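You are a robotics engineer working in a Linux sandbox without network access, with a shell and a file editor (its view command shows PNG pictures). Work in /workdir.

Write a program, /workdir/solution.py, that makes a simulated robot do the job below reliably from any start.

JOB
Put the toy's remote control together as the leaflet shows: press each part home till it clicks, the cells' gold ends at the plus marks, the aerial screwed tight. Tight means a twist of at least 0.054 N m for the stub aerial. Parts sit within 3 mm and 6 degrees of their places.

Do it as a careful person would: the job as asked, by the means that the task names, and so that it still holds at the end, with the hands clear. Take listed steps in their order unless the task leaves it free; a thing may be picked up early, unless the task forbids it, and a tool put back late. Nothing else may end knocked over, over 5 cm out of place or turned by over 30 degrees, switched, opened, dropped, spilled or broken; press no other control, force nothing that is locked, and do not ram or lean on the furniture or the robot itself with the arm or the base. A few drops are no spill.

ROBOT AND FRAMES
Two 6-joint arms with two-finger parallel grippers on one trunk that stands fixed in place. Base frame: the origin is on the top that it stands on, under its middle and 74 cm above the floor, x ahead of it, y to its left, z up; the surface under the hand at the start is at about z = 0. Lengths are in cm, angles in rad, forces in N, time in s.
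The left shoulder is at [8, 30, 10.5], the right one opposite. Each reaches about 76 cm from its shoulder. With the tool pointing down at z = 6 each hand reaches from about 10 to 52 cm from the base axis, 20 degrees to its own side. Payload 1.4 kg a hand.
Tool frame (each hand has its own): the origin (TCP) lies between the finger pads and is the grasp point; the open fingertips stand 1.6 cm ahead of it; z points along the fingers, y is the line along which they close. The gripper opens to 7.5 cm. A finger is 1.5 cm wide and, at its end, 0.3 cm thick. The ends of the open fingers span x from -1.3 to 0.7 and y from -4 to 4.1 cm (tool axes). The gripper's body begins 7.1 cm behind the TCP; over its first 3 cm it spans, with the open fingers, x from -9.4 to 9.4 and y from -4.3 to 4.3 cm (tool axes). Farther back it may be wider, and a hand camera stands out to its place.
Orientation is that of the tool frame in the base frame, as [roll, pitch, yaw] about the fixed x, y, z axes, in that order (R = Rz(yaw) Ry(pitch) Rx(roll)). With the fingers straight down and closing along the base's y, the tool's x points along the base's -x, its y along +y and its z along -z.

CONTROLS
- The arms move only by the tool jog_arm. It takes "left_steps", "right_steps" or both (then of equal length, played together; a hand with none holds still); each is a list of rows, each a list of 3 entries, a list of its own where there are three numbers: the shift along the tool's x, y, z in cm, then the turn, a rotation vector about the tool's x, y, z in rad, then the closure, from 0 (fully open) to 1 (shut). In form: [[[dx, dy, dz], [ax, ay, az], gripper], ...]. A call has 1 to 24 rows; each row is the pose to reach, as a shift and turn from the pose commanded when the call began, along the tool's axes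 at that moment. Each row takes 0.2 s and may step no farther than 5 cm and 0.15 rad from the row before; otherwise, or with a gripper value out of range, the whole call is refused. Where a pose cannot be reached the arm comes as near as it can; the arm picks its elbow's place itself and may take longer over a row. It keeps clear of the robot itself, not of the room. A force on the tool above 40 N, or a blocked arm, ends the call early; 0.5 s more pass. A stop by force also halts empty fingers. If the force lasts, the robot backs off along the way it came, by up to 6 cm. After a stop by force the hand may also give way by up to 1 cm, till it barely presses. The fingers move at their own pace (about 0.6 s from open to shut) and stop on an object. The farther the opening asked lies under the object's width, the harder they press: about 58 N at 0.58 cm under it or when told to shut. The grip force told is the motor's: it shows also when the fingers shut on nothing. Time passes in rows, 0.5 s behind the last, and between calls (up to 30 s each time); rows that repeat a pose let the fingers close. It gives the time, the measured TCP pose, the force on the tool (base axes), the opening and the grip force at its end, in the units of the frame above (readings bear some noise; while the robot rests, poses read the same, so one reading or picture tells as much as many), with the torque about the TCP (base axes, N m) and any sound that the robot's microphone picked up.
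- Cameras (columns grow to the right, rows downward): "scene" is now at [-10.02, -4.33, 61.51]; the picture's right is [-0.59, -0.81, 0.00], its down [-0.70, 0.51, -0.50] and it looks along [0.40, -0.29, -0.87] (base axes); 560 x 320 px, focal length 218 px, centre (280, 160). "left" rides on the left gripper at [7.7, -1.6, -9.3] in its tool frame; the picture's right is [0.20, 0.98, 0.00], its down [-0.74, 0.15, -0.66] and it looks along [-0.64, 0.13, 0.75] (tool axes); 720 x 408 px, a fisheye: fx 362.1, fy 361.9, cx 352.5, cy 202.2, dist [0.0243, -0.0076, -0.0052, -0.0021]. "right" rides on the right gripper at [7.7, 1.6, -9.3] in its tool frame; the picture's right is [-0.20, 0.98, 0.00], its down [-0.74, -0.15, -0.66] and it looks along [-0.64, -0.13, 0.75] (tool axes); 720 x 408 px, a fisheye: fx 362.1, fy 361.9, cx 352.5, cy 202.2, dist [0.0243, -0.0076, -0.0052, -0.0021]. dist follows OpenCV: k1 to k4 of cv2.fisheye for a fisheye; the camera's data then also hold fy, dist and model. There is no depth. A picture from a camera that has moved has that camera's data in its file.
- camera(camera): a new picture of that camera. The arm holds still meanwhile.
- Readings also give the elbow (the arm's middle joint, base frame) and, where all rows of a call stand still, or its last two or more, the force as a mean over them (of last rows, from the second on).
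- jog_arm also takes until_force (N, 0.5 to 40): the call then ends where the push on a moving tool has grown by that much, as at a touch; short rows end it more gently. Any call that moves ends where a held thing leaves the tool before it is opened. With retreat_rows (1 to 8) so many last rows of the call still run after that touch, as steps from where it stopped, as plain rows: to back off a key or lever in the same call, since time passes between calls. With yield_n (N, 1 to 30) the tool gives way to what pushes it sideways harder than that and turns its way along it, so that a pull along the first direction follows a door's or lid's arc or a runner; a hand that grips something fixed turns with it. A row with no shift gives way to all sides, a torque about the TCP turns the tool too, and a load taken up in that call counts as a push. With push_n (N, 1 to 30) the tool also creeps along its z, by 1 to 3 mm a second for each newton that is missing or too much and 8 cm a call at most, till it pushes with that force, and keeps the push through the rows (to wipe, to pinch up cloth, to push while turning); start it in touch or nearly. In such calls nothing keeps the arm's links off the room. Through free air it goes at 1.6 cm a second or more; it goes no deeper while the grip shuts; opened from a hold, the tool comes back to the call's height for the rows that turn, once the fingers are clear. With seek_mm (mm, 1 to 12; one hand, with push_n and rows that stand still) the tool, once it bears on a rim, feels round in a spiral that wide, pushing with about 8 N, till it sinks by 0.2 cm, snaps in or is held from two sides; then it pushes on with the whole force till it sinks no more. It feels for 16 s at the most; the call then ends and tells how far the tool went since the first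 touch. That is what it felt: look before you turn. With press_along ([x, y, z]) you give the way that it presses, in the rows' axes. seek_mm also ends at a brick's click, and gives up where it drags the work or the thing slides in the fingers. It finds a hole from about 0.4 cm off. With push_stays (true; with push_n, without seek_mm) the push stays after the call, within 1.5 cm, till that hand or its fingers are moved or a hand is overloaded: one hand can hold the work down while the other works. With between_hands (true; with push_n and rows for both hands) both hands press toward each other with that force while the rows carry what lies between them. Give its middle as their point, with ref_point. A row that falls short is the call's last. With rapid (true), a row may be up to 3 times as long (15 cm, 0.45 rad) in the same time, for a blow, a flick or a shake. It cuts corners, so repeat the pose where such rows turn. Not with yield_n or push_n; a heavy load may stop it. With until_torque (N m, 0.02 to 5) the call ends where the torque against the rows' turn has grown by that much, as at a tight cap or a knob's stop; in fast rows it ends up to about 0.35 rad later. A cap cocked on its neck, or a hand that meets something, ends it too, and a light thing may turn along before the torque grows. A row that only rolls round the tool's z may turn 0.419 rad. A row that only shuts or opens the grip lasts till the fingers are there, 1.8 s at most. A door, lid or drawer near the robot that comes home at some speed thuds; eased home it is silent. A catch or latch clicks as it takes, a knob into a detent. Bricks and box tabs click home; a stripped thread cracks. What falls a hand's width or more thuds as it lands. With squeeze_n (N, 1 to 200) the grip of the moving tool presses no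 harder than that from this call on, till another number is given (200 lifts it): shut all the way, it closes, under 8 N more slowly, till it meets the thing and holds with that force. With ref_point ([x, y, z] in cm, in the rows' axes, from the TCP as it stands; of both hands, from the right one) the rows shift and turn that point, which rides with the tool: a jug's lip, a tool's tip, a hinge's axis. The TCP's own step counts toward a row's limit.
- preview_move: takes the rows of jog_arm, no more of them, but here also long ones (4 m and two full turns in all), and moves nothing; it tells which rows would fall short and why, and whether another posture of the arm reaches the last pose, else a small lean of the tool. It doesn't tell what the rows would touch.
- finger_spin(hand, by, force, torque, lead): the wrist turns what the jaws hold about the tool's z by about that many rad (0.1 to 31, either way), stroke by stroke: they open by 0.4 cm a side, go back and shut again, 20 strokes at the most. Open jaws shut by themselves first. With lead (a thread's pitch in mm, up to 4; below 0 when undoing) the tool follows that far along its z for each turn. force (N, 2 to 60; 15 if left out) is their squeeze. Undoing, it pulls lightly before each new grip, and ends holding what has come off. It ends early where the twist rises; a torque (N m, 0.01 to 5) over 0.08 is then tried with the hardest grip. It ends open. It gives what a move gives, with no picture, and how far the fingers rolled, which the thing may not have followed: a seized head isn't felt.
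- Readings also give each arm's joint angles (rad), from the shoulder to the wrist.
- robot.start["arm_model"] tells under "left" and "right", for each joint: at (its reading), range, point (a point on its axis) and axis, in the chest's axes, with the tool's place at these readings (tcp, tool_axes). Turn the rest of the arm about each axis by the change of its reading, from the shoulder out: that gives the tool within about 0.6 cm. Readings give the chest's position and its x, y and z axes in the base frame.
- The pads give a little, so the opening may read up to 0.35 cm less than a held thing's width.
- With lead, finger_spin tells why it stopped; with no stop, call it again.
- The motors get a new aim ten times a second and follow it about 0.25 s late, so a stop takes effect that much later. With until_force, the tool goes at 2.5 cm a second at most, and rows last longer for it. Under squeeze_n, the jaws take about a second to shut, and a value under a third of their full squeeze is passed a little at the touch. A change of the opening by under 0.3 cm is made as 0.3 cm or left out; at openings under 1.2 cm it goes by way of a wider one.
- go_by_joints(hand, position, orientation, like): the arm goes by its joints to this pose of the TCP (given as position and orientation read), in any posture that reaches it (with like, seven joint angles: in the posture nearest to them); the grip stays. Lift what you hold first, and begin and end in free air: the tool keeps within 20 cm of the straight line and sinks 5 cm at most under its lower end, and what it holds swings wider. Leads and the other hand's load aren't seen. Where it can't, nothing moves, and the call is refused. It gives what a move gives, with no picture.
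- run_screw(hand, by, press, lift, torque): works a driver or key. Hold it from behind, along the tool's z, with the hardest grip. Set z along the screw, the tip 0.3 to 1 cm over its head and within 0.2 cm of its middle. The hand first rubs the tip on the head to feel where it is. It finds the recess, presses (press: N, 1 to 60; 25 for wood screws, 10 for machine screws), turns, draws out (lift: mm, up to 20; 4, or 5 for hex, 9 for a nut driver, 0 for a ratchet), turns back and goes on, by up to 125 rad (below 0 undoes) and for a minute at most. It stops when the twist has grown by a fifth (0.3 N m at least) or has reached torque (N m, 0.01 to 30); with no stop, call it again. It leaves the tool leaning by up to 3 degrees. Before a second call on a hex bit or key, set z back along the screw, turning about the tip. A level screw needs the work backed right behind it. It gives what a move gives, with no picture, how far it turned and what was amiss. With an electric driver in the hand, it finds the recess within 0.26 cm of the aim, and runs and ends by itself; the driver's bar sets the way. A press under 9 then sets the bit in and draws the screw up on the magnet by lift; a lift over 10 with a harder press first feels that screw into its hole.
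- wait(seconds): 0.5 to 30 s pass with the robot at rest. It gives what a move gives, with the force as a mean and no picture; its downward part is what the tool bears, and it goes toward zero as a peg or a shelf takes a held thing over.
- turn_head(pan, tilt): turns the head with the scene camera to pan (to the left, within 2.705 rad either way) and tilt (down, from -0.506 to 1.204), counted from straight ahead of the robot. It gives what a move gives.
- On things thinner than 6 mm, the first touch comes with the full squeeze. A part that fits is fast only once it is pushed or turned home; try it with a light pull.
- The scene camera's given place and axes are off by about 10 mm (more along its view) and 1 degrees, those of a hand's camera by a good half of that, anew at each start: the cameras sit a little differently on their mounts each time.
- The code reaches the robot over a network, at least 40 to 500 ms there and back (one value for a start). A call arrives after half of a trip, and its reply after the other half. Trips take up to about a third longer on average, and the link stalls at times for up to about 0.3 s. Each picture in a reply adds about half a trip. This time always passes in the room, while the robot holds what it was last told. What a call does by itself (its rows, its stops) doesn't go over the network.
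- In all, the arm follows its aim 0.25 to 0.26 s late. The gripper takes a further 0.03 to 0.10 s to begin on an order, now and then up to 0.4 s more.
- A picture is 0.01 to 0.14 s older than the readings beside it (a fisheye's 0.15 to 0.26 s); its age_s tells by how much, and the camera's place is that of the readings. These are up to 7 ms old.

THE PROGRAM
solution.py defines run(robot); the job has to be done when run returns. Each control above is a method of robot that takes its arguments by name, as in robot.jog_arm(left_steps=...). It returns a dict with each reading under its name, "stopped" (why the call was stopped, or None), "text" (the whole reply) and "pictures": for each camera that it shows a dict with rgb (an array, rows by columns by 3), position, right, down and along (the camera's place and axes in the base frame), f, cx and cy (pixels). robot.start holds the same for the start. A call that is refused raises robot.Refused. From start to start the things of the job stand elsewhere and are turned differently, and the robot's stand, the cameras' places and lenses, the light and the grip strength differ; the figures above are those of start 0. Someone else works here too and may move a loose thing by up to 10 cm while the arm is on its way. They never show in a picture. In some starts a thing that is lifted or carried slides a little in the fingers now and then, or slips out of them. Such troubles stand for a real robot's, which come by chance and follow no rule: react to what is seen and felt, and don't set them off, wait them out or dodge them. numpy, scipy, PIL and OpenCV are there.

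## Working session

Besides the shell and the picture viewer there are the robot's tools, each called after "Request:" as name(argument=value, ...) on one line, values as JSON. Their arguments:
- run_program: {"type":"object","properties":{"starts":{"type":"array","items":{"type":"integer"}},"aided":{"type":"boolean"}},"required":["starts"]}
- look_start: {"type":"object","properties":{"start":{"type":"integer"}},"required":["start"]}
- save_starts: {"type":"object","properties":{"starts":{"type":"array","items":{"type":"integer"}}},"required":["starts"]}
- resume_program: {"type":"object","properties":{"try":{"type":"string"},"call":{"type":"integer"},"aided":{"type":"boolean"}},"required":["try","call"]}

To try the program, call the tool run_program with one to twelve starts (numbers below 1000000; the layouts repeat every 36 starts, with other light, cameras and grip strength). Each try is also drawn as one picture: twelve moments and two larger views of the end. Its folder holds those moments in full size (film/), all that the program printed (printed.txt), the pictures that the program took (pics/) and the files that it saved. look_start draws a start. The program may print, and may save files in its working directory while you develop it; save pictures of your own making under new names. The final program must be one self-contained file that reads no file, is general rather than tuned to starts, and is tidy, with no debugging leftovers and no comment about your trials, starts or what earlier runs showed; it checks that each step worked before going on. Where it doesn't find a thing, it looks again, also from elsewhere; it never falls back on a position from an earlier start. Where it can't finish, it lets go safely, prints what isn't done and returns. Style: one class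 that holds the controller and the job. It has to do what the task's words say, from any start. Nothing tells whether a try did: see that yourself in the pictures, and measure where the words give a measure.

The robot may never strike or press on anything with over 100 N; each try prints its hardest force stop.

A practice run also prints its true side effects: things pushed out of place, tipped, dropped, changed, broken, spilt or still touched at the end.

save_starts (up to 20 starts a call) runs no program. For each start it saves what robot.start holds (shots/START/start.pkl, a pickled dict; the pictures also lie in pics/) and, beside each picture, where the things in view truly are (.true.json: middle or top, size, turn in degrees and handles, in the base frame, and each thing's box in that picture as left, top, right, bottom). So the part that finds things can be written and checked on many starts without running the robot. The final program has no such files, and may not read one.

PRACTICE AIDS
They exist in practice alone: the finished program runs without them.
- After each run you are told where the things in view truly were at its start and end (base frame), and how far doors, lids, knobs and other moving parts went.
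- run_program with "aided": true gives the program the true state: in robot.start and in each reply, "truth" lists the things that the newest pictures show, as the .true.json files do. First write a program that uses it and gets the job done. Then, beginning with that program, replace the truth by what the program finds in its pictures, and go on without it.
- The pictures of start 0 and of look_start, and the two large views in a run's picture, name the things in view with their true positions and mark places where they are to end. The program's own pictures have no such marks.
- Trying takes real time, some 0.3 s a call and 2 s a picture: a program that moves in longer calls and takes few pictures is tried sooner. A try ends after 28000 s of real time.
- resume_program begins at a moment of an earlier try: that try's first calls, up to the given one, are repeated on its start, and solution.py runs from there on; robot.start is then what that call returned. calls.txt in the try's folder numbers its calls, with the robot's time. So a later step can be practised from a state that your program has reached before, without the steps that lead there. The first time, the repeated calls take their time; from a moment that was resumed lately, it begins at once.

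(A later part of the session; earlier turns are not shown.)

```bash
cd /workdir; cat src/e_motion.py src/f_look.py
```

```text
# ---------------------------------------------------------------- the controller and the job

TROUBLES = (RuntimeError, ValueError, cv2.error)


class Assembler:
    """Drives the two arms and does the job. A step that goes wrong raises RuntimeError."""

    def __init__(self, robot):
        self.robot = robot
        self.reading = robot.start
        self.random = np.random.default_rng(1)
        self.arms = {}
        for hand in HANDS:
            arm = self.arms[hand] = arm_of(robot.start["arm_model"][hand], np.array(robot.start["chest position"]))
            arm.hand, arm.closure, arm.held, arm.span = hand, 0.0, None, 0.0
            arm.spread, arm.caution = np.eye(6) * 0.035 ** 2, 3.0
        self.things = [new_thing(name) for name in LARGE + SMALL]
        self.case, self.rest = self.things[:2]
        self.sightings, self.groups, self.clicked, self.plus = [], 0, False, np.zeros(2)
        self.shunned, self.busy, self.thread = [], self.arms["right"], None
        self.stand = [(flat(-2, 0), (-5, -5, 0), (5, 5, 2.5)), (flat(-2, 0), (-5, -4.2, 0), (4.2, 4.2, 70))]
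        self.fences = [(flat(*arm.points[0, :2]), (-3.3, -10, 0), (3.3, 10, 6.4)) for arm in self.arms.values()]
        self.fences += [(T, np.add(low, 0.8), np.subtract(high, 0.8)) for T, low, high in self.stand]
        self.stand += [(flat(*arm.points[0, :2]), (-3.3, -width, 0), (3.3, width, height))
                       for arm in self.arms.values() for width, height in ((10, 0.35), (3.3, 5))]
        self.room = []

    # ------------------------------------------------------------ where the arms are

    def other(self, arm):
        return self.arms[HANDS[1 - HANDS.index(arm.hand)]]

    def joints(self, arm):
        """The true joint angles as far as they are known: the readings and the fitted offsets."""
        return backward(arm, tool_of(self.reading, arm.hand)) + arm.bias

    def tool(self, arm):
        return forward(arm, self.joints(arm))

    def opening(self, arm):
        return self.reading[arm.hand + "_opening"]

    def remote(self):
        """The case and what has been fitted to it."""
        return [self.case] + [t for t in self.things if t.seated is not None]

    def boxes(self, skip=()):
        """Boxes around the things that lie about; till the aerial is found, it may stand anywhere.

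        While a part is astray, each solid of the remote has a box of its own.
        """
        boxes, fine = [], any(t.astray for t in self.things)
        for t in self.things:
            if t.pose is not None and t.holder is None and not any(t is s for s in skip):
                apart = fine and (t is self.case or t.seated is not None)
                boxes += [(t.pose, *bounds([s])) for s in t.kind.solids] if apart else [(t.pose, t.kind.low, t.kind.high)]
        unknown = any(t.name == "aerial" and t.pose is None for t in self.things)
        return boxes + [(flat(0, 0), (-99, -99, -9), (99, 99, 7))] * unknown

    def balls(self, arm, joints, opening=None):
        """Centres and radii of balls around the links and the gripper's body."""
        body, _ = hand_balls(arm.hand, self.opening(arm) if opening is None else opening)
        links, tools = arm_balls(arm, joints)
        return np.concatenate([links, carry_all(tools, body[:, :3])], -2), np.r_[arm.radii, body[:, 3]]

    def clearance(self, arm, joints, opening=None, skip=(), load=True, partner=True):
        """Three gaps for each posture: of the whole arm from the room, of the fingers and load from the parts, and of
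        the hand from the fences that the robot keeps around itself, which go by the joints' readings."""
        opening = self.opening(arm) if opening is None else opening
        joints = np.where(np.isnan(joints), arm.home, joints)
        centres, radii = self.balls(arm, joints, opening)
        body, tips = hand_balls(arm.hand, opening)
        gripper = np.vstack([body[4:], tips[::3]])
        fenced = (box_gaps(self.fences, carry_all(forward(arm, joints - arm.bias), gripper[:, :3])) - gripper[:, 3]).min(1)
        if load and arm.held is not None:
            part = arm.held.kind
            grid = lattice(np.eye(3), (part.high - part.low) / 2, (4, 1, 1)) + part.middle
            tips = np.vstack([tips, np.c_[carry(arm.held.in_tool, grid), np.zeros(len(grid))]])
        ends = carry_all(forward(arm, joints), tips[:, :3])
        boxes = self.boxes(skip) + self.stand
        moving, sizes = np.concatenate([centres, ends], 1), np.r_[radii, tips[:, 3]]
        hand, upper = len(arm.radii), np.flatnonzero(arm.links < 2)
        gaps = [(box_gaps(self.room, moving) - sizes).min(1) - arm.caution,
                (np.minimum(box_gaps(boxes, centres[:, 3:]), centres[:, 3:, 2]) - radii[3:]).min(1),
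                ball_gaps(moving[:, hand:], sizes[hand:], centres[:, upper], radii[upper]) + 0.3,
                (centres[:, hand - 1, :2] - arm.points[0, :2]) @ (1, 1j) * np.exp(-1j * joints[:, 0]) - 6]
        other = self.other(arm)
        others, other_radii = self.balls(other, self.joints(other))
        if partner:
            other_tips = hand_balls(other.hand, self.opening(other))[1][::3]
            others = np.vstack([others, carry(self.tool(other), other_tips[:, :3])])
            gaps.append(ball_gaps(moving, sizes, others, np.r_[other_radii, other_tips[:, 3]]) - 2.5 - other.caution)
        else:
            gaps.append(ball_gaps(moving, sizes, other.points[1] + np.outer((-1.5, 4, 9), EZ), np.full(3, 7.5)))
        near = (np.minimum(box_gaps(boxes, ends), ends[..., 2] + (len(skip) > 0) * 9) - tips[:, 3]).min(1)
        return np.real(gaps).min(0), near - arm.caution, np.minimum(fenced, gaps[2])

    # ------------------------------------------------------------ moving

    def call(self, control, **arguments):
        try:
            reply = getattr(self.robot, control)(**arguments)
        except self.robot.Refused as refusal:
            raise RuntimeError(f"{control} was refused: {refusal}") from None
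        if "left_position" in reply:
            self.reading = reply
        self.clicked |= "snap" in reply["text"] or "click" in reply["text"]
        return reply

    def steps(self, arm, rows):
        return {arm.hand + "_steps": [[row[:3].tolist(), row[3:].tolist(), arm.closure] for row in rows]}

    def empty(self, arm):
        return self.opening(arm) < arm.span / 2

    def jog(self, arm, rows, must_reach=False, **options):
        """Plays rows of twists along the tool's axes; tells whether they ran to their end."""
        reply = self.call("jog_arm", **self.steps(arm, rows), **options)
        self.busy, short = arm, "out of reach" in reply["text"]
        if arm.held is not None and arm.closure == 1 and (self.empty(arm) or "left the tool" in str(reply["stopped"])):
            raise RuntimeError(f"the {arm.held.name} has slipped out")
        if short and must_reach:
            raise RuntimeError("a pose is out of reach")
        return not (short or reply["stopped"])

    def play(self, arm, path, stride=3.5, **options):
        """Follows a dense path of true joint angles that begins where the arm is."""
        poses = forward(arm, path - arm.bias)
        start, rows = poses[0], paced(poses, stride)
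        while rows:
            if not self.jog(arm, [offset(start, row) for row in rows[:24]], **options):
                return False
            start, rows = rows[:24][-1], rows[24:]
        return True

    def move(self, arm, goal, stride=2.0, within=0.25, **options):
        """Moves the tool straight to a pose and corrects what the readings show it has missed."""
        for _ in range(4):
            miss = offset(self.tool(arm), goal)
            count = int(max(np.linalg.norm(miss[:3]), 20 * np.linalg.norm(miss[3:]))) + 1
            path = backward(arm, glide(self.tool(arm), goal, count))
            if leeway(arm, path).min() < -0.01:
                raise RuntimeError("a pose is out of reach")
            if not self.play(arm, np.vstack([self.joints(arm), path]), stride, **options):
                return False
            miss = offset(self.tool(arm), goal)
            if np.linalg.norm(miss[:3]) < within and np.linalg.norm(miss[3:]) < 0.03:
                break
        return True

    def rise(self, arm, height, back=False):
        """Lifts the tool or draws it back by up to that much, as far as the arm reaches."""
        for _ in range(2):
            start = self.tool(arm)
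            lifts = glide(start, within_reach(arm, withdrawn(start, height, back)), 12)
            count = int(np.cumprod(leeway(arm, backward(arm, lifts)) > 0).sum())
            if not count or self.move(arm, lifts[count - 1], within=0.6):
                return

    def route(self, arm, goal, margin):
        """A joint path to the goal that keeps clear, found among random postures around the direct way."""
        start = self.joints(arm)
        needs = [min(gaps.min() - 0.3, most) for gaps, most in zip(self.clearance(arm, np.array([start, goal])), margin)]

        def free(postures):
            return np.all([gaps >= need for gaps, need in zip(self.clearance(arm, postures), needs)], 0)

        def between(a, b):
            return np.linspace(a, b, int(np.max(abs(b - a) * (25, 25, 20, 12, 12, 8))) + 3)

        if free(between(start, goal)).all():
            return between(start, goal)
        shares = np.clip(self.random.uniform(-0.3, 1.3, (400, 1)), 0, 1)
        scatter = self.random.normal(size=(400, 6)) * self.random.uniform(0.1, 1, (400, 1)) * (0.4, 0.5, 0.5, 0.4, 0.2, 0.6)
        nodes = start + shares * (goal - start) + scatter
        nodes = nodes[(leeway(arm, nodes) > 0.04) & (nodes[:, 2] > 0.7)]
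        nodes = np.vstack([start, goal, nodes[free(nodes)][:70]])
        costs = np.linalg.norm((nodes[:, None] - nodes) * (1, 1, 1, 0.6, 0.6, 0.3), axis=2) + 0.1
        checked = {}
        for _ in range(400):
            before = dijkstra(costs, indices=1, return_predecessors=True)[1]
            if before[0] < 0:
                break
            legs = [(0, before[0])]
            while legs[-1][1] != 1:
                legs.append((legs[-1][1], before[legs[-1][1]]))
            for a, b in legs:
                if (a, b) not in checked:
                    checked[a, b] = free(between(nodes[a], nodes[b])).all()
                if not checked[a, b]:
                    costs[a, b] = costs[b, a] = 0
                    break
            else:
                return np.vstack([between(nodes[a], nodes[b]) for a, b in legs])
        return None

    def way(self, arm, goal):
        path = self.route(arm, goal, (3.0, 2.5, 3.2))
        return self.route(arm, goal, (1.2, 1.0, 1.5)) if path is None else path

    def go(self, arm, goal):
        """Takes the arm through free air to true joint angles."""
        for _ in range(3):
            path = self.way(arm, goal)
            if path is not None and self.play(arm, path):
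                return
            self.rise(arm, 2)
        raise RuntimeError(f"the {arm.hand} arm finds no way")

    def make_room(self, arm, postures):
        """Folds the other arm away if it stands near any of these postures."""
        other = self.other(arm)
        centres, radii = self.balls(arm, np.asarray(postures))
        centres, radii = centres.reshape(-1, 3), np.tile(radii, len(centres))
        if other.held is not None or ball_gaps(*self.balls(other, self.joints(other)), centres, radii) > 9:
            return
        parks = np.array([(yaw, swing, bend, 1.0, PI / 2, 0) for yaw in np.arange(-1.4, 1.5, 0.2)
                          for swing, bend in ((-0.7, 2.1), (-0.3, 1.7), (0.0, 1.6))])
        room, near, _ = self.clearance(other, parks)
        gaps = np.minimum(ball_gaps(*self.balls(other, parks), centres, radii), 16)
        self.go(other, parks[np.argmax(gaps + 6 * np.minimum(room, 3) + 6 * np.minimum(near, 3) - 2 * abs(parks[:, 0]))])

    def travel(self, arm, goal):
        joints = backward(arm, goal)
        if leeway(arm, joints) < 0:
            raise RuntimeError("a pose is out of reach")
        self.make_room(arm, np.linspace(self.joints(arm), joints, 4))
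        self.go(arm, joints)

    def set_opening(self, arm, opening):
        arm.closure = float(np.clip(1 - opening / 7.5, 0, 1))
        return self.jog(arm, [np.zeros(6)])

    def grip(self, arm, force):
        arm.closure = 1.0
        self.jog(arm, [np.zeros(6)], squeeze_n=force)
        self.jog(arm, [np.zeros(6)] * 2)
        arm.span = self.opening(arm)

    # ------------------------------------------------------------ looking with the hands

    def calibrate_camera(self, arm):
        """Finds where the camera sits on its hand from the outline of the open fingers."""
        picture = self.call("camera", camera=arm.hand)["pictures"][arm.hand]
        arm.white = table_colour(picture)
        given = inverse(camera_of(picture)) @ tool_of(self.reading, arm.hand)
        shot = develop(picture, arm.white, None)
        shot.hidden[335:] = True
        fingers = finger_solids(self.opening(arm))
        _, guess = search(shot, fingers, [DARK], given, lattice(np.eye(3), (1.2, 1.2, 1.6), (6, 6, 4)), count=600)
        result = fit([(shot, fingers, [])], guess, belief(given, [0.5, 0.5, 0.6] + [0.012] * 3), (10, 7, 5, 3, 2, 1.5))
        arm.mount = inverse(result.pose)
        if result.quality < 0.55 and len(self.shunned) < 4:
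            raise RuntimeError(f"the {arm.hand} fingers can't be made out")

    def snap(self, arm):
        """A new picture; its floor is set to the height of the thing in view once the fingers have felt that."""
        picture = self.call("camera", camera=arm.hand)["pictures"][arm.hand]
        shot = develop(picture, arm.white, self.tool(arm) @ arm.mount)
        shot.arm, shot.joints, shot.floor = arm, self.joints(arm) - arm.bias, None
        shot.fingers = finger_solids(self.opening(arm)), inverse(arm.mount)
        shot.hidden = paint(shot, *shot.fingers)
        shot.hidden[392:] = True
        shot.hidden[345:, :290] = shot.hidden[345:, 420:] = True
        return shot

    def solids(self, thing):
        """A thing's solids; the case's include what sits fast in it."""
        if thing is not self.case:
            return thing.kind.solids
        return sum([moved(t.seated, t.kind.solids) for t in self.things if t.fast], thing.kind.solids)

    def masked(self, shot, thing):
        """The shot without what may hide a thing: its neighbours, parts loose in the case and the part in the fingers."""
        view = inverse(shot.camera)
        hidden = shot.hidden.copy()
        for t in self.things:
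            if t is thing or t.pose is None or t.fast or t is self.rest or t is self.case:
                continue
            vague = t.seated is not None or t.tumbled and thing is self.case
            if t is shot.arm.held:
                hidden |= paint(shot, t.kind.solids, inverse(shot.arm.mount) @ t.in_tool, 1)
            elif t.holder is None and t.kind is not thing.kind and (t.trust > SURE or vague):
                hidden |= paint(shot, t.kind.solids, view @ t.pose, 9 if vague else 1)
        return Rec(**dict(vars(shot), hidden=hidden))

    def beyond(self, thing, spot):
        """How far a spot lies outside a thing, as seen from above."""
        if thing.pose is None or thing.holder is not None:
            return np.inf
        return box_gaps([column(thing.pose, thing.kind.low, thing.kind.high)], np.array([(*spot[:2], 0)]))[0]

    def support(self, thing, spot):
        """The height at which a thing lies at a spot. It is not firm when astray, nor is a cell at the rest's edge."""
        gap = np.inf if thing.name in LARGE else self.beyond(self.rest, spot)
        perched = thing.name == "cell" and -0.8 < gap < 2.9
        raised = 0.45 if perched else (gap < 0) * (1.5 if thing.name == "board" else REST_TOP)
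        if thing.astray and self.beyond(self.case, spot) < 1.5:
            raised = 1.5
        return Rec(height=thing.kind.stand + raised, raised=raised > 0, firm=not (perched or thing.astray))

    def lying_belief(self, shot, thing, T):
        """A thing that lies firm lies flat, as far as the arm's own pose is known."""
        world = shot.camera @ T
        support = self.support(thing, world[:2, 3])
        height = world[2, 3] if thing.astray else support.height if shot.floor is None else shot.floor
        level = flat(*world[:2, 3], height, yaw_of(world))
        J = np.kron(np.eye(2), level[:3, :3].T) @ jacobian(shot.arm, shot.joints + shot.arm.bias, world[:3, 3])
        own = [3, 3, 0.15, 0.01, 0.01, 0.5] if support.firm else [3, 3, 0.15, 0.01, 0.15, 0.5]
        if thing.astray:
            own[2:5] = 0.8, 0.2, 0.2
        if shot.floor is not None:
            J[2], own[2] = 0, 0.02
        spread = J @ shot.arm.spread @ J.T + np.diag(np.square(own))
        return Rec(pose=inverse(shot.camera) @ level, information=np.linalg.inv(spread), rise=np.sqrt(spread[2, 2]))

    def remote_in(self, shot):
        return [(self.solids(self.case), inverse(shot.camera) @ self.case.pose)]

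    def rate(self, shot, thing, T, prior, spans=(6, 4, 2.5, 1.5), others=()):
        """Fits a thing's edges, beginning at T in the camera's frame, and rates the fit by edges and colours."""
        solids = self.solids(thing)
        result = fit([(shot, solids, others)], T, prior, spans)
        probes = probes_of(solids, result.pose, 2000, others)
        result.score = likeness(shot, probes, thing.kind.colours, result.pose[None], 0.05)[0]
        result.merit = result.score + result.quality if result.count > 15 else 0.0
        result.trust = result.merit * result.count / (result.count + 15)
        return result

    def examine(self, shot, thing, guess, reach, turn):
        """The best fit of a thing that lies within reach and turn of a guessed pose."""
        solids, colours, period = self.solids(thing), thing.kind.colours, thing.kind.period
        view = inverse(shot.camera)
        T = view @ guess
        others = self.remote_in(shot) if thing.astray and self.case.pose is not None else []
        results = [self.rate(shot, thing, T, self.lying_belief(shot, thing, T), others=others)] if turn < 1 else []
        if results and results[0].quality > 0.72 and results[0].score > 0.5:
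            return results[0]
        axes = np.c_[view[:3, :2], unit(T[:3, 3]) / abs(view[:3, 2] @ unit(T[:3, 3]))]
        rise = self.lying_belief(shot, thing, T).rise
        size = (thing.kind.high - thing.kind.low)[:2].max()
        step = 0.09 if size > 10 else 0.26
        count = int(min(turn, period / 2) / step)
        _, T = search(shot, solids, colours, T, lattice(axes, (reach, reach, 0), (6, 6, 0)), np.arange(-count, count + 1) * step)
        for flip in (0, PI) if count * step > 2 and size > 4 else (0,):
            shifts = lattice(axes, (reach / 5, reach / 5, 1.5 * rise), (4, 4, 2 if rise > 0.3 else 0))
            _, fine = search(shot, solids, colours, T @ flat(0, 0, 0, flip), shifts,
                             np.array([0, -1, 1]) * step / 3 if period else (0,), 500)
            results.append(self.rate(shot, thing, fine, self.lying_belief(shot, thing, fine), others=others))
        return max(results, key=lambda result: result.merit)

    def rivals(self, shot, thing, T):
        """The other small things that are taken to lie where this one would, at that pose in the camera's frame."""
        middle, twins = carry(shot.camera @ T, thing.kind.middle), max(1.4, np.linalg.norm(T[:3, 3]) / 12)
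        others = [t for t in self.things[len(LARGE):] if t is not thing and t.pose is not None and t.holder is None]
        gaps = [np.linalg.norm((carry(t.pose, t.kind.middle) - middle)[:2]) for t in others]
        return [t for t, gap in zip(others, gaps) if thing.name not in LARGE and (
            gap < twins if upright(t.name) == upright(thing.name) else gap < 1.4 and t.seated is None)]

    def candidates(self, shot, thing, reach, turn, anywhere):
        """The good fits of a thing near where it was last seen, else anywhere in the picture."""
        def good(result):
            clear = result.quality > 0.45 and result.score > 0.25 and result.merit > 0.9
            taken = any(upright(t.name) == upright(thing.name) or t.trust > result.trust
                        for t in self.rivals(shot, thing, result.pose))
            return (clear or result.quality > 0.62 and result.count > 200) and not taken

        view, results = self.masked(shot, thing), []
        if thing.tumbled and thing.pose is not None:
            height = max(self.support(thing, thing.pose[:2, 3]).height, thing.astray * thing.pose[2, 3])
            guess = flat(*thing.pose[:2, 3], height, yaw_of(thing.pose))
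            results = [self.examine(view, thing, guess, *scope) for scope in ((1.0, 0.2), (reach, PI))]
        elif thing.pose is not None:
            results = [self.examine(view, thing, thing.pose, reach, turn if thing.trust else PI)]
        results = [result for result in results if good(result)]
        if anywhere and not any(result.merit > 1.2 for result in results):
            reach = 0.6 + (thing.kind.high - thing.kind.low).max() / 4
            others = [self.examine(view, thing, guess, reach, PI) for guess in self.patches(view, thing)[:4]]
            least = max([result.merit + 0.15 for result in results], default=1.05)
            results += [result for result in others if good(result) and result.merit > least and result.quality > 0.5]
        return results

    def locate(self, shot, thing, reach=1.5, turn=0.2, anywhere=False):
        """Finds a thing in a picture and notes its pose; for one that has tumbled, each way of lying is tried."""
        known = thing.name, thing.astray
        names = [name for name in KINDS if upright(name) == upright(thing.name)]
        if (thing.tumbled or thing.astray) and self.case.pose is not None:
            self.locate(shot, self.case)
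        found = []
        for name, astray in [(name, astray) for name in names for astray in (False, True)] if thing.tumbled else [known]:
            reshape(thing, name, astray)
            for result in self.candidates(shot, thing, reach, turn, anywhere):
                inside = thing.tumbled and self.beyond(self.case, (shot.camera @ result.pose)[:2, 3]) < 0
                found.append((result.merit - 0.2 * (astray != inside) - 0.05 * (name != known[0]), (name, astray), result))
        _, form, best = max(found, key=lambda entry: entry[0], default=(0, known, None))
        reshape(thing, *form)
        if best is not None:
            self.note(shot, thing, best)
        return best

    def blocked(self, shot, boxes):
        """The pixels that show the robot or one of the boxes."""
        view = inverse(shot.camera)
        mask = paint(shot, [box_solid(*box) for box in boxes + self.stand], view, 0)
        for arm in self.arms.values():
            centres, radii = self.balls(arm, self.joints(arm))
            own = arm is getattr(shot, "arm", None)
            for centre, radius in list(zip(carry(view, centres), radii))[:(arm.links < 2).sum() if own else None]:
                if centre[2] > radius:
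                    size = radius * shot.lens.focal[0] / (centre[2] if shot.lens.dist is None else np.linalg.norm(centre))
                    mask |= np.linalg.norm(pixel_grid(shot.lens) - project(shot.lens, centre), axis=2) < 0.85 * size
        return mask

    def patches(self, shot, thing):
        """Poses at the patches of a thing's colours and about its size, the likeliest first.

        The outlines of the robot and the leaflet are known only roughly, so patches are taken with and without them.
        """
        extent = thing.kind.high - thing.kind.low
        blocked = self.blocked(shot, self.room[:2])
        core = distance_transform_edt(blocked) > 22
        hidden = shot.hidden
        if thing is not self.case and not thing.astray and self.case.pose is not None:
            hidden = hidden | paint(shot, *self.remote_in(shot)[0], 3)
        found = []
        for mask, doubt in ((hidden | blocked, 0), (hidden, 0.4)):
            for pixels in blobs(Rec(odds=shot.odds, hidden=mask), thing.kind.colours, 40):
                middle = thing.kind.low[2] + 0.45 * extent[2]
                spot = on_plane(shot.lens, shot.camera, pixels.mean(0), middle + thing.kind.stand)
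                spot = on_plane(shot.lens, shot.camera, pixels.mean(0), middle + self.support(thing, spot).height)
                distance = np.linalg.norm(spot - shot.camera[:3, 3])
                share = len(pixels) * (distance / shot.lens.focal[0]) ** 2 / (extent[0] * extent[1])
                away = 0 if thing.pose is None else np.linalg.norm(spot[:2] - thing.pose[:2, 3])
                free = box_gaps(self.room, np.array([(*spot[:2], -5)]))[0] > -2 and core[tuple(pixels.T[::-1])].mean() < 0.5
                fresh = all(np.linalg.norm(guess[:2, 3] - spot[:2]) > 0.7 for _, guess in found)
                if 0.25 < share < 3.5 and distance < 55 and away < 22 and free and fresh:
                    found.append((abs(np.log(share)) + away / 8 + doubt, flat(*spot[:2], self.support(thing, spot).height)))
        return [guess for _, guess in sorted(found, key=lambda entry: entry[0])]

    def note(self, shot, thing, result):
        """Takes a sighting into the things' poses and into the arm's calibration."""
        arm = shot.arm
        seen = shot.camera @ result.pose
        J = jacobian(arm, shot.joints + arm.bias, seen[:3, 3])
        doubt = np.sqrt(np.trace((J @ arm.spread @ J.T)[:2, :2]))
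        if thing.group is None or np.linalg.norm(seen[:2, 3] - thing.pose[:2, 3]) > 0.8 + 2 * doubt:
            self.groups += 1
            thing.group, thing.trust = self.groups, 0.0
        for rival in self.rivals(shot, thing, result.pose):
            rival.pose = rival.group = None
        support = self.support(thing, seen[:2, 3])
        if result.quality > 0.55 and support.firm and not thing.tumbled and shot.floor is None:
            noise = np.linalg.inv(result.information + 1e-3 * np.eye(6)) * 4 + np.diag([0.1 ** 2] * 3 + [0.006 ** 2] * 3)
            self.sightings = self.sightings[:24] + self.sightings[24:][-50:] + [Rec(
                hand=arm.hand, joints=shot.joints, in_tool=arm.mount @ result.pose, height=support.height,
                group=thing.group, information=np.linalg.inv(noise))]
            spread = solve_biases(self.arms, self.sightings)
            for k, hand in enumerate(HANDS):
                self.arms[hand].spread = spread[6 * k:6 * k + 6, 6 * k:6 * k + 6]
            shot.camera = forward(arm, shot.joints + arm.bias) @ arm.mount
        self.put(thing, shot.camera @ result.pose)
        thing.trust = max(thing.trust, result.trust)
        if thing is self.case:
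            self.read_marks(shot, result.pose)

    def read_marks(self, shot, T):
        """Adds up, for each cell's bay, how much redder its end towards the aerial is than the other."""
        spots = np.array([[(x + way, CELL_ROW, 0.27) for way in (1, -1)] for x in (2.81, -2.81)])
        rows, columns, shown = look_up(shot, project(shot.lens, carry(T, spots[:, :, None] + lattice(np.eye(3), (0.2, 0.2, 0), (1, 1, 0)))))
        self.plus += (shot.odds[RED, rows, columns] * shown).mean(2) @ (1, -1)

    def put(self, thing, T):
        thing.pose = T
        if thing is self.case:
            for part in self.things:
                if part.seated is not None:
                    part.pose = T @ part.seated

    def viewpoints(self, arm, point, distance, headings, leans):
        """Tool poses from which the camera has the point just beyond the fingertips."""
        sight = arm.mount[:3, :3] @ unit((0, -0.22, 1))
        bearing = np.arctan2(*(point - arm.points[0])[1::-1])
        poses = []
        for heading, lean in zip(headings, leans):
            turn = rotation(bearing * EZ) @ rotation((lean[0], -lean[1], 0)) @ rotation(heading * EZ) @ DOWN
            poses.append(pose(point - turn @ (sight * distance + arm.mount[:3, 3]), turn))
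        return np.array(poses)

    def vantage(self, arm, point, distance=20, heading=0.0, lean=(0.0, 0.1)):
        """The clear pose for a look at the point that is nearest to the one asked, or None."""
        options = np.array([(h, side, ahead) for h in np.arange(-1.8, 1.9, 0.45) for side in (0, -0.3, 0.3)
                            for ahead in (-0.3, -0.1, 0.1, 0.3, 0.5, 0.75)])
        poses = self.viewpoints(arm, point, distance, options[:, 0], options[:, 1:])
        joints = backward(arm, poses)
        room, near, fenced = self.clearance(arm, joints, partner=self.other(arm).held is not None)
        costs = 0.4 * abs(options[:, 0] - heading) + abs(options[:, 1:] - lean).sum(1) + 0.3 * np.maximum(3 - room, 0)
        costs[(leeway(arm, joints) < 0.05) | (room < 1.5) | (near < 1.5) | (fenced < 2.5)] = np.inf
        return poses[costs.argmin()] if np.isfinite(costs.min()) else None

    def measure_held(self, shot, loose=False):
        """Fits the pose of the part in the fingers, which is near its anchor unless it has slid."""
        arm = shot.arm
        part, view = arm.held, inverse(arm.mount)
        axes = view[:3, :3]
        T = view @ part.in_tool
        if not loose:
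            pitch = 0.03 if part.kind.high[0] > 2 else 0.008
            prior = belief(view @ part.anchor, [0.15, 0.06, 0.02, 0.008, pitch, 0.012], axes)
            return self.rate(shot, part, T, prior, (4, 2.5, 1.5), self.remote_in(shot))
        if part.kind.high[0] > 2:
            shifts, sigmas = lattice(axes, (1.0, 0.1, 0.9), (8, 1, 6)), [0.5, 0.08, 0.5, 0.02, 0.2, 0.02]
        else:
            shifts, sigmas = lattice(axes, (0, 0.1, 0.8), (0, 1, 8)), [0.15, 0.08, 0.25, 0.02, 0.06, 0.02]
        _, guess = search(shot, part.kind.solids, part.kind.colours, T, shifts)
        return self.rate(shot, part, guess, belief(T, sigmas, axes), (8, 6, 4, 2.5, 1.5))
```

```bash
cd /workdir; cat src/g_plan.py src/h_handle.py
```

```text
    # ------------------------------------------------------------ planning

    def awkwardness(self, arm, tools, opening, skip, lift=4.5, back=False):
        """What it costs to come to each tool pose, from above or along the fingers; infinite where that can't be done.

        Poses like those in which the present step has gone wrong cost more. The fingers may brush what lies beside a
        part that is astray.
        """
        stack = np.stack([withdrawn(tools, distance, back) for distance in (0, lift / 3, lift)])
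        joints = backward(arm, stack)
        slack = leeway(arm, joints).min(0)
        costs = np.where(slack > 0.03, 4 * np.maximum(0.2 - slack, 0), np.inf)
        able = np.isfinite(costs)
        if able.any():
            room, near, fenced = [gaps.reshape(3, -1).min(0) for gaps in self.clearance(
                arm, joints[:, able].reshape(-1, 6), opening, skip, load=False, partner=False)]
            least = -0.6 if any(t.astray for t in skip) else 0.08
            crowding = 0.5 * np.maximum(3.2 - room, 0) ** 2 + 2.5 * np.maximum(2 - fenced, 0)
            crowding += 2 * np.maximum(0.6 - near, 0) + 12 * np.maximum(-near, 0)
            costs[able] += np.where((room > 0.7) & (near > least) & (fenced > -1), crowding, np.inf)
        for hand, tool in self.shunned:
            costs += (hand == arm.hand) * np.exp(-(((tools - tool) / (0.6, 0.6, 0.6, 10)) ** 2).sum((1, 2)))
        return costs

    def pick_options(self, thing):
        """For each arm and hold: the cost of taking a thing where it lies, the opening and the tool's pose on it."""
        holds = GRASPS[thing.name]
        wide, narrow = np.minimum(holds[0].width + np.array([holds[0].spare, 0.75]), 7.5)
        support = self.support(thing, thing.pose[:2, 3])
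        skip = [thing, self.rest] if support.raised else [thing]
        styles = [(wide, 0, 0, 0), (narrow, 0, 0, 0.4), (narrow, 0.7, 0, 3), (narrow, -0.7, 0, 3)]
        if thing.astray:
            styles += [(narrow, slant, lift, 0.5 + 3 * lift) for slant in (0, 0.3, -0.3) for lift in (0, 0.2)]
        costs, openings, approaches = [], [], []
        for opening, slant, lift, extra in styles:
            sink = 0.15 * (thing.name == "cell" and not support.firm)
            tools = shifted(np.array([slanted(hold, slant, opening) for hold in holds]), (lift - sink) * EZ)
            costs.append([self.awkwardness(arm, thing.pose @ tools, opening, skip, thing.kind.lift, not support.raised)
                          + extra for arm in self.arms.values()])
            openings.append(opening)
            approaches.append(tools)
        best = np.argmin(costs, 0)
        return Rec(costs=np.min(costs, 0) + [hold.cost for hold in holds], openings=np.array(openings)[best],
                   approaches=np.array(approaches)[best, np.arange(len(holds))])

    def place_costs(self, thing, goals, skip=(), suits=None):
        """For each goal, arm and hold: the cost of setting a thing there; suits rates the tool poses for an arm."""
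        holds = GRASPS[thing.name]
        tools = (np.asarray(goals)[:, None] @ np.array([hold.tool for hold in holds])).reshape(-1, 4, 4)
        costs = []
        for arm in self.arms.values():
            extra = suits(arm, tools) if suits else np.zeros(len(tools))
            able = np.isfinite(extra)
            extra[able] += self.awkwardness(arm, tools[able], holds[0].width + 0.6, [thing, *skip])
            costs.append(extra.reshape(len(goals), -1))
        return np.stack(costs, 1)

    def plan(self, thing, picks, places):
        """The cheapest way to take a thing straight to one of the goals that the costs of places are for."""
        totals = picks.costs + places
        goal, arm, hold = np.unravel_index(totals.argmin(), totals.shape)
        return Rec(arm=self.arms[HANDS[arm]], hold=GRASPS[thing.name][hold], goal=goal, cost=totals.min(),
                   pick=(arm, hold), opening=picks.openings[arm, hold], approach=picks.approaches[arm, hold])

    def allowed(self, thing, plan):
        """Close to the robot itself, asks it whether the arm may come to the planned hold."""
        arm, back = plan.arm, not self.support(thing, thing.pose[:2, 3]).raised
        joints = backward(arm, np.array([withdrawn(thing.pose @ plan.approach, distance, back)
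                                         for distance in (thing.kind.lift, 2.2, -0.2)]))
        if self.clearance(arm, joints, plan.opening)[2].min() > 4:
            return True
        self.set_opening(arm, plan.opening)
        self.make_room(arm, np.linspace(self.joints(arm), joints[0], 4))
        path = self.way(arm, joints[0])
        if path is None:
            return False
        poses = forward(arm, np.vstack([path[np.linspace(0, len(path) - 1, 16).astype(int)], joints[1:]]) - arm.bias)
        reply = self.call("preview_move", **self.steps(arm, [offset(poses[0], row) for row in poses[1:]]))
        return "every row is in reach" in reply["text"]

    def free_spots(self, thing, near=(24, 0), margin=2.5):
        """Spots on the bare table, the best first, each as the poses in which the thing has room there."""
        grid = lattice(np.eye(3), (14, 44, 0), (7, 22, 0)) + (26, 0, 0)
        poses = np.array([[flat(x, y, thing.kind.stand, yaw) for yaw in ROUND] for x, y, _ in grid])
        body = lattice(np.eye(3), (thing.kind.high - thing.kind.low) / 2, (4, 1, 0)) + thing.kind.middle
        points = carry_all(poses, body) * (1, 1, 0)
        gaps = box_gaps([column(*box) for box in self.boxes([thing]) + self.room + self.stand], points).min(-1)
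        costs = np.linalg.norm(grid[:, :2] - near, axis=1) + 2 * np.maximum(margin + 3 - gaps.max(1), 0)
        return [poses[k][gaps[k] > margin] for k in np.argsort(costs) if gaps[k].max() > margin]

    def relay(self, thing, picks, onward):
        """The best plan for setting a thing down where a hand can take it on; onward are the costs from there."""
        plans, tried = [], []
        for poses in self.free_spots(thing):
            if len(tried) == 14 or plans and plans[0].cost < 0.4 * len(tried) + 2 + picks.costs.min():
                break
            if all(np.linalg.norm(poses[0][:2, 3] - spot) > 5 for spot in tried):
                tried.append(poses[0][:2, 3])
                there = self.place_costs(thing, poses)
                further = (there + onward + [hold.cost for hold in GRASPS[thing.name]]).min((1, 2))
                plan = self.plan(thing, picks, there + np.minimum(further, 20)[:, None, None])
                plan.spot = poses[plan.goal]
                plans = sorted(plans + [plan], key=lambda p: p.cost)
        if not plans or not np.isfinite(plans[0].cost):
            raise RuntimeError(f"no hand can take the {thing.name}")
        return plans[0]

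    def choose(self, thing, places, patience):
        """The plan for the next pick: straight to a goal, or else to a spot on the table."""
        picks = self.pick_options(thing)
        for _ in range(25):
            plan = self.plan(thing, picks, places)
            plan.spot = None
            if plan.cost >= places.min() + patience or not self.support(thing, thing.pose[:2, 3]).firm:
                plan = self.relay(thing, picks, places.min(0))
            self.trace("plan", (thing.name, plan.arm.hand, plan.cost, places.min(), None if plan.spot is None else plan.spot[:2, 3]))
            if self.allowed(thing, plan):
                return plan
            picks.costs[plan.pick] = np.inf
        raise RuntimeError(f"no hand may take the {thing.name}")

    def fetch(self, thing, goals, skip=(), suits=None, extra=0.0):
        """Takes a thing so that it can be brought to one of the goals, by way of the table if need be."""
        name, places = thing.name, self.place_costs(thing, goals, skip, suits) + np.reshape(extra, (-1, 1, 1))
        if not np.isfinite(places.min()):
            raise RuntimeError(f"no hand reaches the place for the {name}")
        for patience in (2.5, 5, 50, 50):
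            plan = self.choose(thing, places, patience)
            self.pick(thing, plan)
            if plan.spot is None:
                return plan
            self.set_down(plan.arm, plan.spot)
            self.find(thing)
            if thing.name != name:
                break
        raise RuntimeError(f"the {name} can't be taken to its place")

    # ------------------------------------------------------------ picking and placing

    def aim(self, arm, point, **view):
        """Points a hand's camera at a spot, with the fingers out of the way; tells whether that could be done."""
        if arm.closure > 0.8 and arm.held is None:
            self.set_opening(arm, 3)
        tool = self.vantage(arm, point, **view)
        try:
            return tool is not None and not self.travel(arm, tool)
        except RuntimeError:
            return False

    def look_at(self, arm, thing, **view):
        if self.aim(arm, carry(thing.pose, (0, 0, 0.5)), **view):
            return self.locate(self.snap(arm), thing, 3.0, 0.3, anywhere=True)
        return None

    def touch(self, arm, force=2.5, rows=6):
        """Creeps straight down till the tool bears with that force."""
        for push in (force, force + 1):
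            self.jog(arm, [np.zeros(6)] * rows, True, push_n=push, press_along=(-self.tool(arm)[2, :3]).tolist())
            if self.reading[arm.hand + "_ft_force"][2] > 0.8 * force:
                break

    def bear(self, arm, start, end, turn=0.0):
        """Takes the downward force at the fingertips from start to end, and turns them clockwise about the upright.

        Each joint is aimed as far beyond its place as the force will bend it, so that the push stays straight.
        """
        tool = self.tool(arm)
        tips = pose(carry(tool, (0.05, 0, TIP)))
        shares = np.r_[np.linspace(0, 1, max(5, int(turn / 0.125) + 2)), 1, 1]
        joints = backward(arm, np.array([tips @ flat(0, 0, 0, -turn * share) @ inverse(tips) @ tool for share in shares]))
        joints -= [(start + share * (end - start)) * jacobian(arm, posture, tips[:3, 3])[2] / STIFFNESS
                   for share, posture in zip(shares, joints)]
        poses = forward(arm, joints - arm.bias)
        return self.jog(arm, [offset(poses[0], row) for row in poses[1:]], True)

    def press(self, arm, forces, lowest=-np.inf):
        """Presses harder and harder on what the tool touches, eases off again and gives the last force and height.

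        It ends at a click, or where the fingertips sink below the lowest height in the case, having slid off.
        """
        load, level = 0, np.inf
        for force in forces:
            load = force if self.bear(arm, load, force) else 0
            level = self.lowest_tip(arm, self.case.pose) + GIVE * load
            if self.clicked or not load or level < lowest:
                break
        if load:
            self.bear(arm, load, 0)
        return load, level

    def lowest_tip(self, arm, frame=np.eye(4)):
        corners = [(x, side * (self.opening(arm) / 2 + 0.15), TIP) for x in (-0.3, 0.7) for side in (1, -1)]
        return carry(inverse(frame) @ self.tool(arm), corners)[:, 2].min()

    def sight(self, shot, thing):
        """Finds a thing anew, keeping the turn that the plan counts on."""
        before = thing.pose
        if self.locate(shot, thing, anywhere=True) is None:
            raise RuntimeError(f"the {thing.name} is not where it was")
        turn = yaw_of(thing.pose) - yaw_of(before)
        period = thing.kind.period
        self.put(thing, thing.pose @ flat(0, 0, 0, (wrap(turn, period) if period else 0) - turn))

    def pick(self, thing, plan):
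        arm, hold = plan.arm, plan.hold
        self.set_opening(arm, plan.opening)
        support = self.support(thing, thing.pose[:2, 3])
        back, feels = not support.raised, hold.feels and support.firm
        self.travel(arm, withdrawn(thing.pose @ plan.approach, thing.kind.lift, back))
        planned = thing.pose
        for height in (2.2, 0.2 if feels else 0.0):
            shot = self.snap(arm)
            self.sight(shot, thing)
            if np.linalg.norm(offset(planned, thing.pose) * (1, 1, 0, 0, 0, 6)) > 2.5:
                raise RuntimeError(f"the {thing.name} has been moved")
            self.move(arm, withdrawn(thing.pose @ plan.approach, height, back), within=0.15)
        if feels:
            self.touch(arm)
            shot.floor = self.lowest_tip(arm) - hold.ground
            self.trace("floor", shot.floor - thing.pose[2, 3])
            if shot.floor > thing.pose[2, 3] + 1.1:
                raise RuntimeError(f"the fingers met something beside the {thing.name}")
            self.sight(shot, thing)
            self.move(arm, thing.pose @ plan.approach, within=0.15)
        self.grip(arm, GRIP)
        in_tool = inverse(self.tool(arm)) @ thing.pose
        self.trace("hold", offset(inverse(hold.tool), in_tool))
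        if abs(arm.span - hold.width + 0.1) > min(0.35, hold.width / 2):
            raise RuntimeError(f"the grip on the {thing.name} failed")
        ideal = inverse(hold.tool)
        slip = np.r_[(in_tool - ideal)[:3, 3], rotvec(in_tool[:3, :3] @ ideal[:3, :3].T)] * (1, 0, 1, 0, 1, 0)
        arm.held, thing.holder, thing.group = thing, arm.hand, None
        thing.in_tool = thing.anchor = pose(ideal[:3, 3] + slip[:3], rotation(slip[3:]) @ ideal[:3, :3])
        self.clicked = False
        if thing.astray and self.sticks(arm):
            self.leave_stuck(arm)
            raise RuntimeError(f"the {thing.name} sticks in the case")
        thing.astray = False
        self.rise(arm, 4.5, back)

    def sticks(self, arm):
        """Pulls lightly at the part in the fingers; if the case comes along, lowers both again."""
        start = self.tool(arm)
        spot = carry(inverse(self.case.pose) @ start, arm.held.in_tool[:3, 3])
        if arm.held is self.case or self.beyond(self.case, carry(self.case.pose, spot)) > 0 or spot[2] > 4.5:
            return False
        self.move(arm, shifted(start, 1.3 * EZ), within=0.2)
        shot = self.masked(self.snap(arm), self.case)
        along, behind = inverse(start @ arm.mount) @ self.case.pose, inverse(shot.camera) @ self.case.pose
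        fits = [self.rate(shot, self.case, T, belief(T, [0.5] * 3 + [0.08] * 3), (10, 6, 4, 2.5, 1.5)) for T in (along, behind)]
        best = max(fits, key=lambda result: result.quality)
        gone = carry(inverse(best.pose) @ along, spot)[2] - spot[2]
        self.trace("pull", (round(gone, 2), [round(result.quality, 2) for result in fits]))
        if best.quality < 0.45 or gone > 0.6:
            return False
        self.move(arm, start, within=0.4)
        return True

    def leave_stuck(self, arm):
        part = arm.held
        self.let_go(arm, 0.45)
        part.seated, part.stuck = inverse(self.case.pose) @ part.pose, True
        reshape(part, upright(part.name))

    def set_down(self, arm, goal):
        """Sets the part in the fingers on the table."""
        part = arm.held
        tool = goal @ inverse(part.in_tool)
        self.travel(arm, shifted(tool, 4.5 * EZ))
        self.move(arm, shifted(tool, 0.7 * EZ))
        self.touch(arm)
        self.let_go(arm, 1.2)
        self.rise(arm, part.kind.lift)

    def check_held(self, shot, carried):
        """Measures how the part sits in the fingers; one that has been carried may have slid."""
        part = shot.arm.held
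        result = self.measure_held(shot)
        if part.kind.high[0] > 2 and (carried or result.merit < 1.2) or carried and result.merit < 1.2:
            wider = self.measure_held(shot, True)
            if wider.merit > result.merit + 0.15 and wider.quality > 0.55:
                result, part.anchor = wider, shot.arm.mount @ wider.pose
        part.in_tool = shot.arm.mount @ result.pose

    def compare(self, arm, seat, carried=False):
        """How far the part in the fingers is from a pose in the case's frame, by one picture of both."""
        shot = self.snap(arm)
        if self.locate(shot, self.case, anywhere=True) is None:
            raise RuntimeError("the case is not where it was")
        self.check_held(shot, carried)
        miss = offset(self.case.pose @ seat, self.tool(arm) @ arm.held.in_tool)
        self.trace("miss", miss)
        return miss

    def stroke(self, arm, goal, lift=1.6):
        """Lifts the tool and lowers it to the goal. The joints' friction acts alike in every stroke, so it cancels."""
        start = self.tool(arm)
        top = pose((*goal[:2, 3], max(goal[2, 3] + lift, start[2, 3])), goal[:3, :3])
        raised = pose((*start[:2, 3], top[2, 3]), start[:3, :3])
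        poses = np.vstack([[start], glide(start, raised, 2), glide(raised, top, 3), glide(top, goal, 6), [goal]])
        joints = backward(arm, poses)
        if leeway(arm, joints).min() < -0.01:
            raise RuntimeError("a pose is out of reach")
        poses = forward(arm, joints - arm.bias)
        self.jog(arm, [offset(poses[0], row) for row in poses[1:]], True)

    def steer(self, arm, seat, tolerance, tries):
        """Brings the part in the fingers to a pose in the case's frame."""
        for _ in range(tries):
            (self.move if tolerance > 0.3 else self.stroke)(arm, self.case.pose @ seat @ inverse(arm.held.in_tool))
            if self.astray(arm.held, self.compare(arm, seat, True)) < tolerance:
                return

    def astray(self, part, miss):
        return np.hypot(miss[0], abs(miss[1]) + part.kind.high[0] * abs(miss[5]))

    def learn_depth(self, arm, excess):
        """The part bore on something that much earlier than expected: it lies farther along the line of sight."""
        part = arm.held
        sight = part.in_tool[:3, 3] - arm.mount[:3, 3]
        part.in_tool = part.anchor = shifted(part.in_tool, sight * excess / -(self.tool(arm)[2, :3] @ sight))

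    def height(self, arm, seat):
        """How far the part in the fingers is above its seat, by the last picture and the readings since."""
        return offset(self.case.pose @ seat, self.tool(arm) @ arm.held.in_tool)[2]

    def approach(self, arm, place, seat):
        """Brings the part in the fingers to just above its place."""
        above = shifted(seat, (0, 1.5 * (place.name == "face cover"), 4.5))
        for _ in range(3):
            self.travel(arm, self.case.pose @ above @ inverse(arm.held.in_tool))
            if np.linalg.norm(self.compare(arm, above, True)[:2]) < 2:
                break
        self.steer(arm, shifted(seat, (place.rim + 1.4) * EZ), 0.5, 3)
        self.steer(arm, shifted(seat, (place.rim + 0.35) * EZ), 0.12, 3)

    def tap(self, arm, seat, shift):
        """Sets the part in the fingers lightly on the case, that far from its seat, and tells where it has landed."""
        self.stroke(arm, self.case.pose @ seat @ pose(shift) @ inverse(arm.held.in_tool))
        self.touch(arm, 3.5)
        return self.compare(arm, seat, arm.held.name == "battery cover")

    def insert(self, arm, place, seat):
        """Taps the part on its place till it sinks onto its pins, and presses it.

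        The picture tells little of a small part's depth; its landings beside the pins do. A part that lands on the
        same spot wherever it is aimed is led there by its pins.
        """
        part, small = arm.held, arm.held.kind.high[0] < 2
        spots = lattice(np.eye(3), (0.4, 0.4, 0), (16, 16, 0))
        odds = (1 + (spots ** 2).sum(1) / 0.15 ** 2) ** -2.5
        if place.spot is None:
            beside = 0.45 * part.in_tool[1, :3] * (1, 1, 0) + (place.rim - 0.2) * EZ
            self.learn_depth(arm, np.clip(self.tap(arm, seat, beside)[2] - place.rim, -0.3, 0.6))
        level, taps, doubted = place.rim - 0.2, [], not small
        while len(taps) < 12:
            aim = spots[(np.exp(-((spots[:, None] - spots) ** 2).sum(2) / 0.1 ** 2) @ odds).argmax()]
            miss = self.tap(arm, seat, aim + min(level, place.rim) * EZ)
            level = miss[2]
            taps.append((aim[:2], miss[:2]))
            aims, landings = np.linalg.norm(np.ptp(taps[-4:], axis=0), axis=1)
            if len(taps) > 3 and aims > 0.2 and landings < 0.1:
                self.learn_depth(arm, level - place.entered + 0.15)
                level = place.entered - 0.15
            if not self.clicked and (level < place.entered or np.linalg.norm(miss[:2] - aim[:2]) < 0.1):
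                self.press(arm, place.pushes[:1 if len(taps) < 4 or np.linalg.norm(miss[:2]) > 0.15 else 3])
                if not self.clicked and self.height(arm, seat) < place.entered:
                    self.press(arm, place.pushes[1:])
                    if self.sticks(arm) if part.name == "aerial" else doubted or place.spot is None:
                        return
                    doubted = True
                if not self.clicked and part.name != "aerial":
                    level = self.compare(arm, seat)[2]
            if self.clicked:
                return
            for spot, share in ((miss, 0.75), (aim, 0.3)):
                odds *= 1 - share * np.exp(-(((spots[:, :2] - spot[:2]) ** 2).sum(1) / 0.11 ** 2) ** 2)
            if small:
                excess = np.clip(0.7 * (level - place.rim), -0.1 - 0.25 * (level < place.entered), 0.3)
                self.learn_depth(arm, excess)
                level -= excess
        raise RuntimeError(f"the {part.name} does not go onto its pins")

    def lay_on(self, arm, place, seat):
        """Lays the battery cover over its pins; the face cover beside it keeps the fingers from going deeper."""
        for tries in range(9):
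            miss = self.tap(arm, seat, (0, -0.03, place.rim) @ seat[:3, :3])
            if miss[2] < place.rim + 0.15 and self.astray(arm.held, miss) < 0.08 + 0.02 * tries:
                return
        raise RuntimeError("the battery cover does not go onto its pins")

    def let_go(self, arm, extra=0.7):
        part = arm.held
        self.put(part, self.tool(arm) @ part.in_tool)
        opening = min(self.opening(arm) + extra, 7.5)
        for _ in range(3):
            if self.set_opening(arm, opening) and self.opening(arm) > opening - 0.3:
                break
        arm.held = part.holder = part.group = None

    # ------------------------------------------------------------ working with shut fingertips

    def hover(self, tools, extra, skip, gap=0.0):
        """Brings the fingertips over the handiest of some tool poses in the case's frame; gives the arm and that pose."""
        costs = [self.awkwardness(arm, self.case.pose @ tools, gap, skip) + extra for arm in self.arms.values()]
        if not np.isfinite(np.min(costs)):
            raise RuntimeError("no hand gets there")
        hand, way = np.unravel_index(np.argmin(costs), np.shape(costs))
        arm = self.arms[HANDS[hand]]
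        self.set_opening(arm, gap)
        self.travel(arm, shifted(self.case.pose @ tools[way], 4.5 * EZ))
        self.sight(self.snap(arm), self.case)
        self.move(arm, shifted(self.case.pose @ tools[way], 2.2 * EZ))
        return arm, tools[way]

    def push_home(self, place, skip):
        """Presses a part that lies on its place, and tells whether it lay as low as it should under the hardest push."""
        yaws = np.add.outer((0, PI), (0, 0.2, -0.2)).ravel() if place.gap else ROUND
        ways = np.array([(yaw, pitch) for yaw in yaws for pitch in (0, 0.15, -0.15, 0.35, -0.35)])
        tools = np.array([flat(*place.spot) @ poke(*way) for way in ways])
        arm, tool = self.hover(tools, abs(np.sin(ways)) @ (2, 5), skip, place.gap)
        for tries in range(6):
            self.stroke(arm, shifted(self.case.pose @ tool, 0.9 * EZ), 1.2)
            self.sight(self.snap(arm), self.case)
            miss = offset(self.case.pose @ tool, self.tool(arm))
            self.trace("tips", miss)
            if np.linalg.norm(miss[:2]) < 0.12 + 0.02 * tries:
                break
        self.touch(arm)
        load, level = self.press(arm, PUSHES, place.spot[2] - 0.3)
        self.rise(arm, 4.5)
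        return load == PUSHES[-1] and abs(level - place.spot[2]) < 0.2

    # ------------------------------------------------------------ the aerial's thread

    def on_stud(self, yaw):
        """The tool with its fingertips around the aerial's foot; at yaw 0 they flare away from the knob beside it."""
        return self.case.pose @ flat(STUD, BOARD_ROW) @ grasp(0, 3.4, yaw)

    def sweep(self, arm):
        """The first and the last yaw of the longest clockwise stroke that the arm can make on the aerial."""
        yaws = np.arange(1.8, -1.9, -0.2)
        costs = self.awkwardness(arm, np.array([self.on_stud(yaw) for yaw in yaws]), 2.0, self.remote(), 1.5)
        spans = [(a, b) for a in range(len(yaws)) for b in range(a, min(a + 13, len(yaws))) if (costs[a:b + 1] < 1.3).all()]
        a, b = max(spans, key=lambda span: span[1] - span[0] - 0.01 * abs(yaws[span[0]] + yaws[span[1]]), default=(0, 0))
        return yaws[a], yaws[b]

    def regrip(self, arm):
        """Takes the aerial's foot anew, at the beginning of a stroke."""
        yaw = self.sweep(arm)[0]
        self.set_opening(arm, 2.0)
        self.move(arm, pose((*self.tool(arm)[:2, 3], self.on_stud(yaw)[2, 3] + 1.2), self.tool(arm)[:3, :3]), within=1)
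        self.move(arm, shifted(self.on_stud(yaw), 1.2 * EZ), within=0.3)
        self.sight(self.snap(arm), self.case)
        self.move(arm, self.on_stud(yaw), within=0.15)
        self.grip(arm, GRIP)
        if abs(self.opening(arm) - 1.28) > 0.25:
            raise RuntimeError("the fingers missed the aerial")

    def twist(self, arm):
        return np.mean([self.call("wait", seconds=0.5)[arm.hand + "_torque"][2] for _ in range(8)])

    def run_down(self, arm):
        """Turns the aerial down its thread in long strokes till it is near the end, and reads the twist that this takes."""
        thread = self.thread
        while thread.left > 0.1:
            start, case = yaw_of(self.tool(arm)), yaw_of(self.case.pose)
            span = -yaw_of(inverse(self.on_stud(self.sweep(arm)[1])) @ self.tool(arm))
            self.bear(arm, 0, 10)
            self.bear(arm, 10, 10, min(max(span, 0.4), 2.4, thread.left + 0.1))
            turn = wrap(start - yaw_of(self.tool(arm)))
            thread.left -= turn
            if thread.left < 6 or not thread.twists:
                thread.twists.append(self.twist(arm))
            self.bear(arm, 10, 0)
            self.regrip(arm)
            dragged = wrap(case - yaw_of(self.case.pose))
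            thread.left = thread.left + dragged if dragged < 0.5 * turn + 0.1 else 0
        self.trace("free", np.round(thread.twists, 3))

    def screw_tight(self, arm):
        """Turns the aerial in short steps till it is tight, and gives the twist beyond that of the free thread.

        The hand bears down meanwhile, which keeps the case from turning along.
        """
        most, case = 0, yaw_of(self.case.pose)
        for _ in range(12):
            span = -yaw_of(inverse(self.on_stud(self.sweep(arm)[1])) @ self.tool(arm))
            self.bear(arm, 0, 19)
            for _ in range(int(np.clip(span / 0.12, 3, 6))):
                self.bear(arm, 19, 19, 0.12)
                most = max(most, self.twist(arm) - np.median(self.thread.twists))
                self.trace("twist", round(most, 3))
                if most > 1.5 * TIGHT:
                    break
            self.bear(arm, 19, 0)
            if most > 1.5 * TIGHT:
                break
            self.regrip(arm)
            if wrap(case - yaw_of(self.case.pose)) > 0.3:
                break
        return most
```

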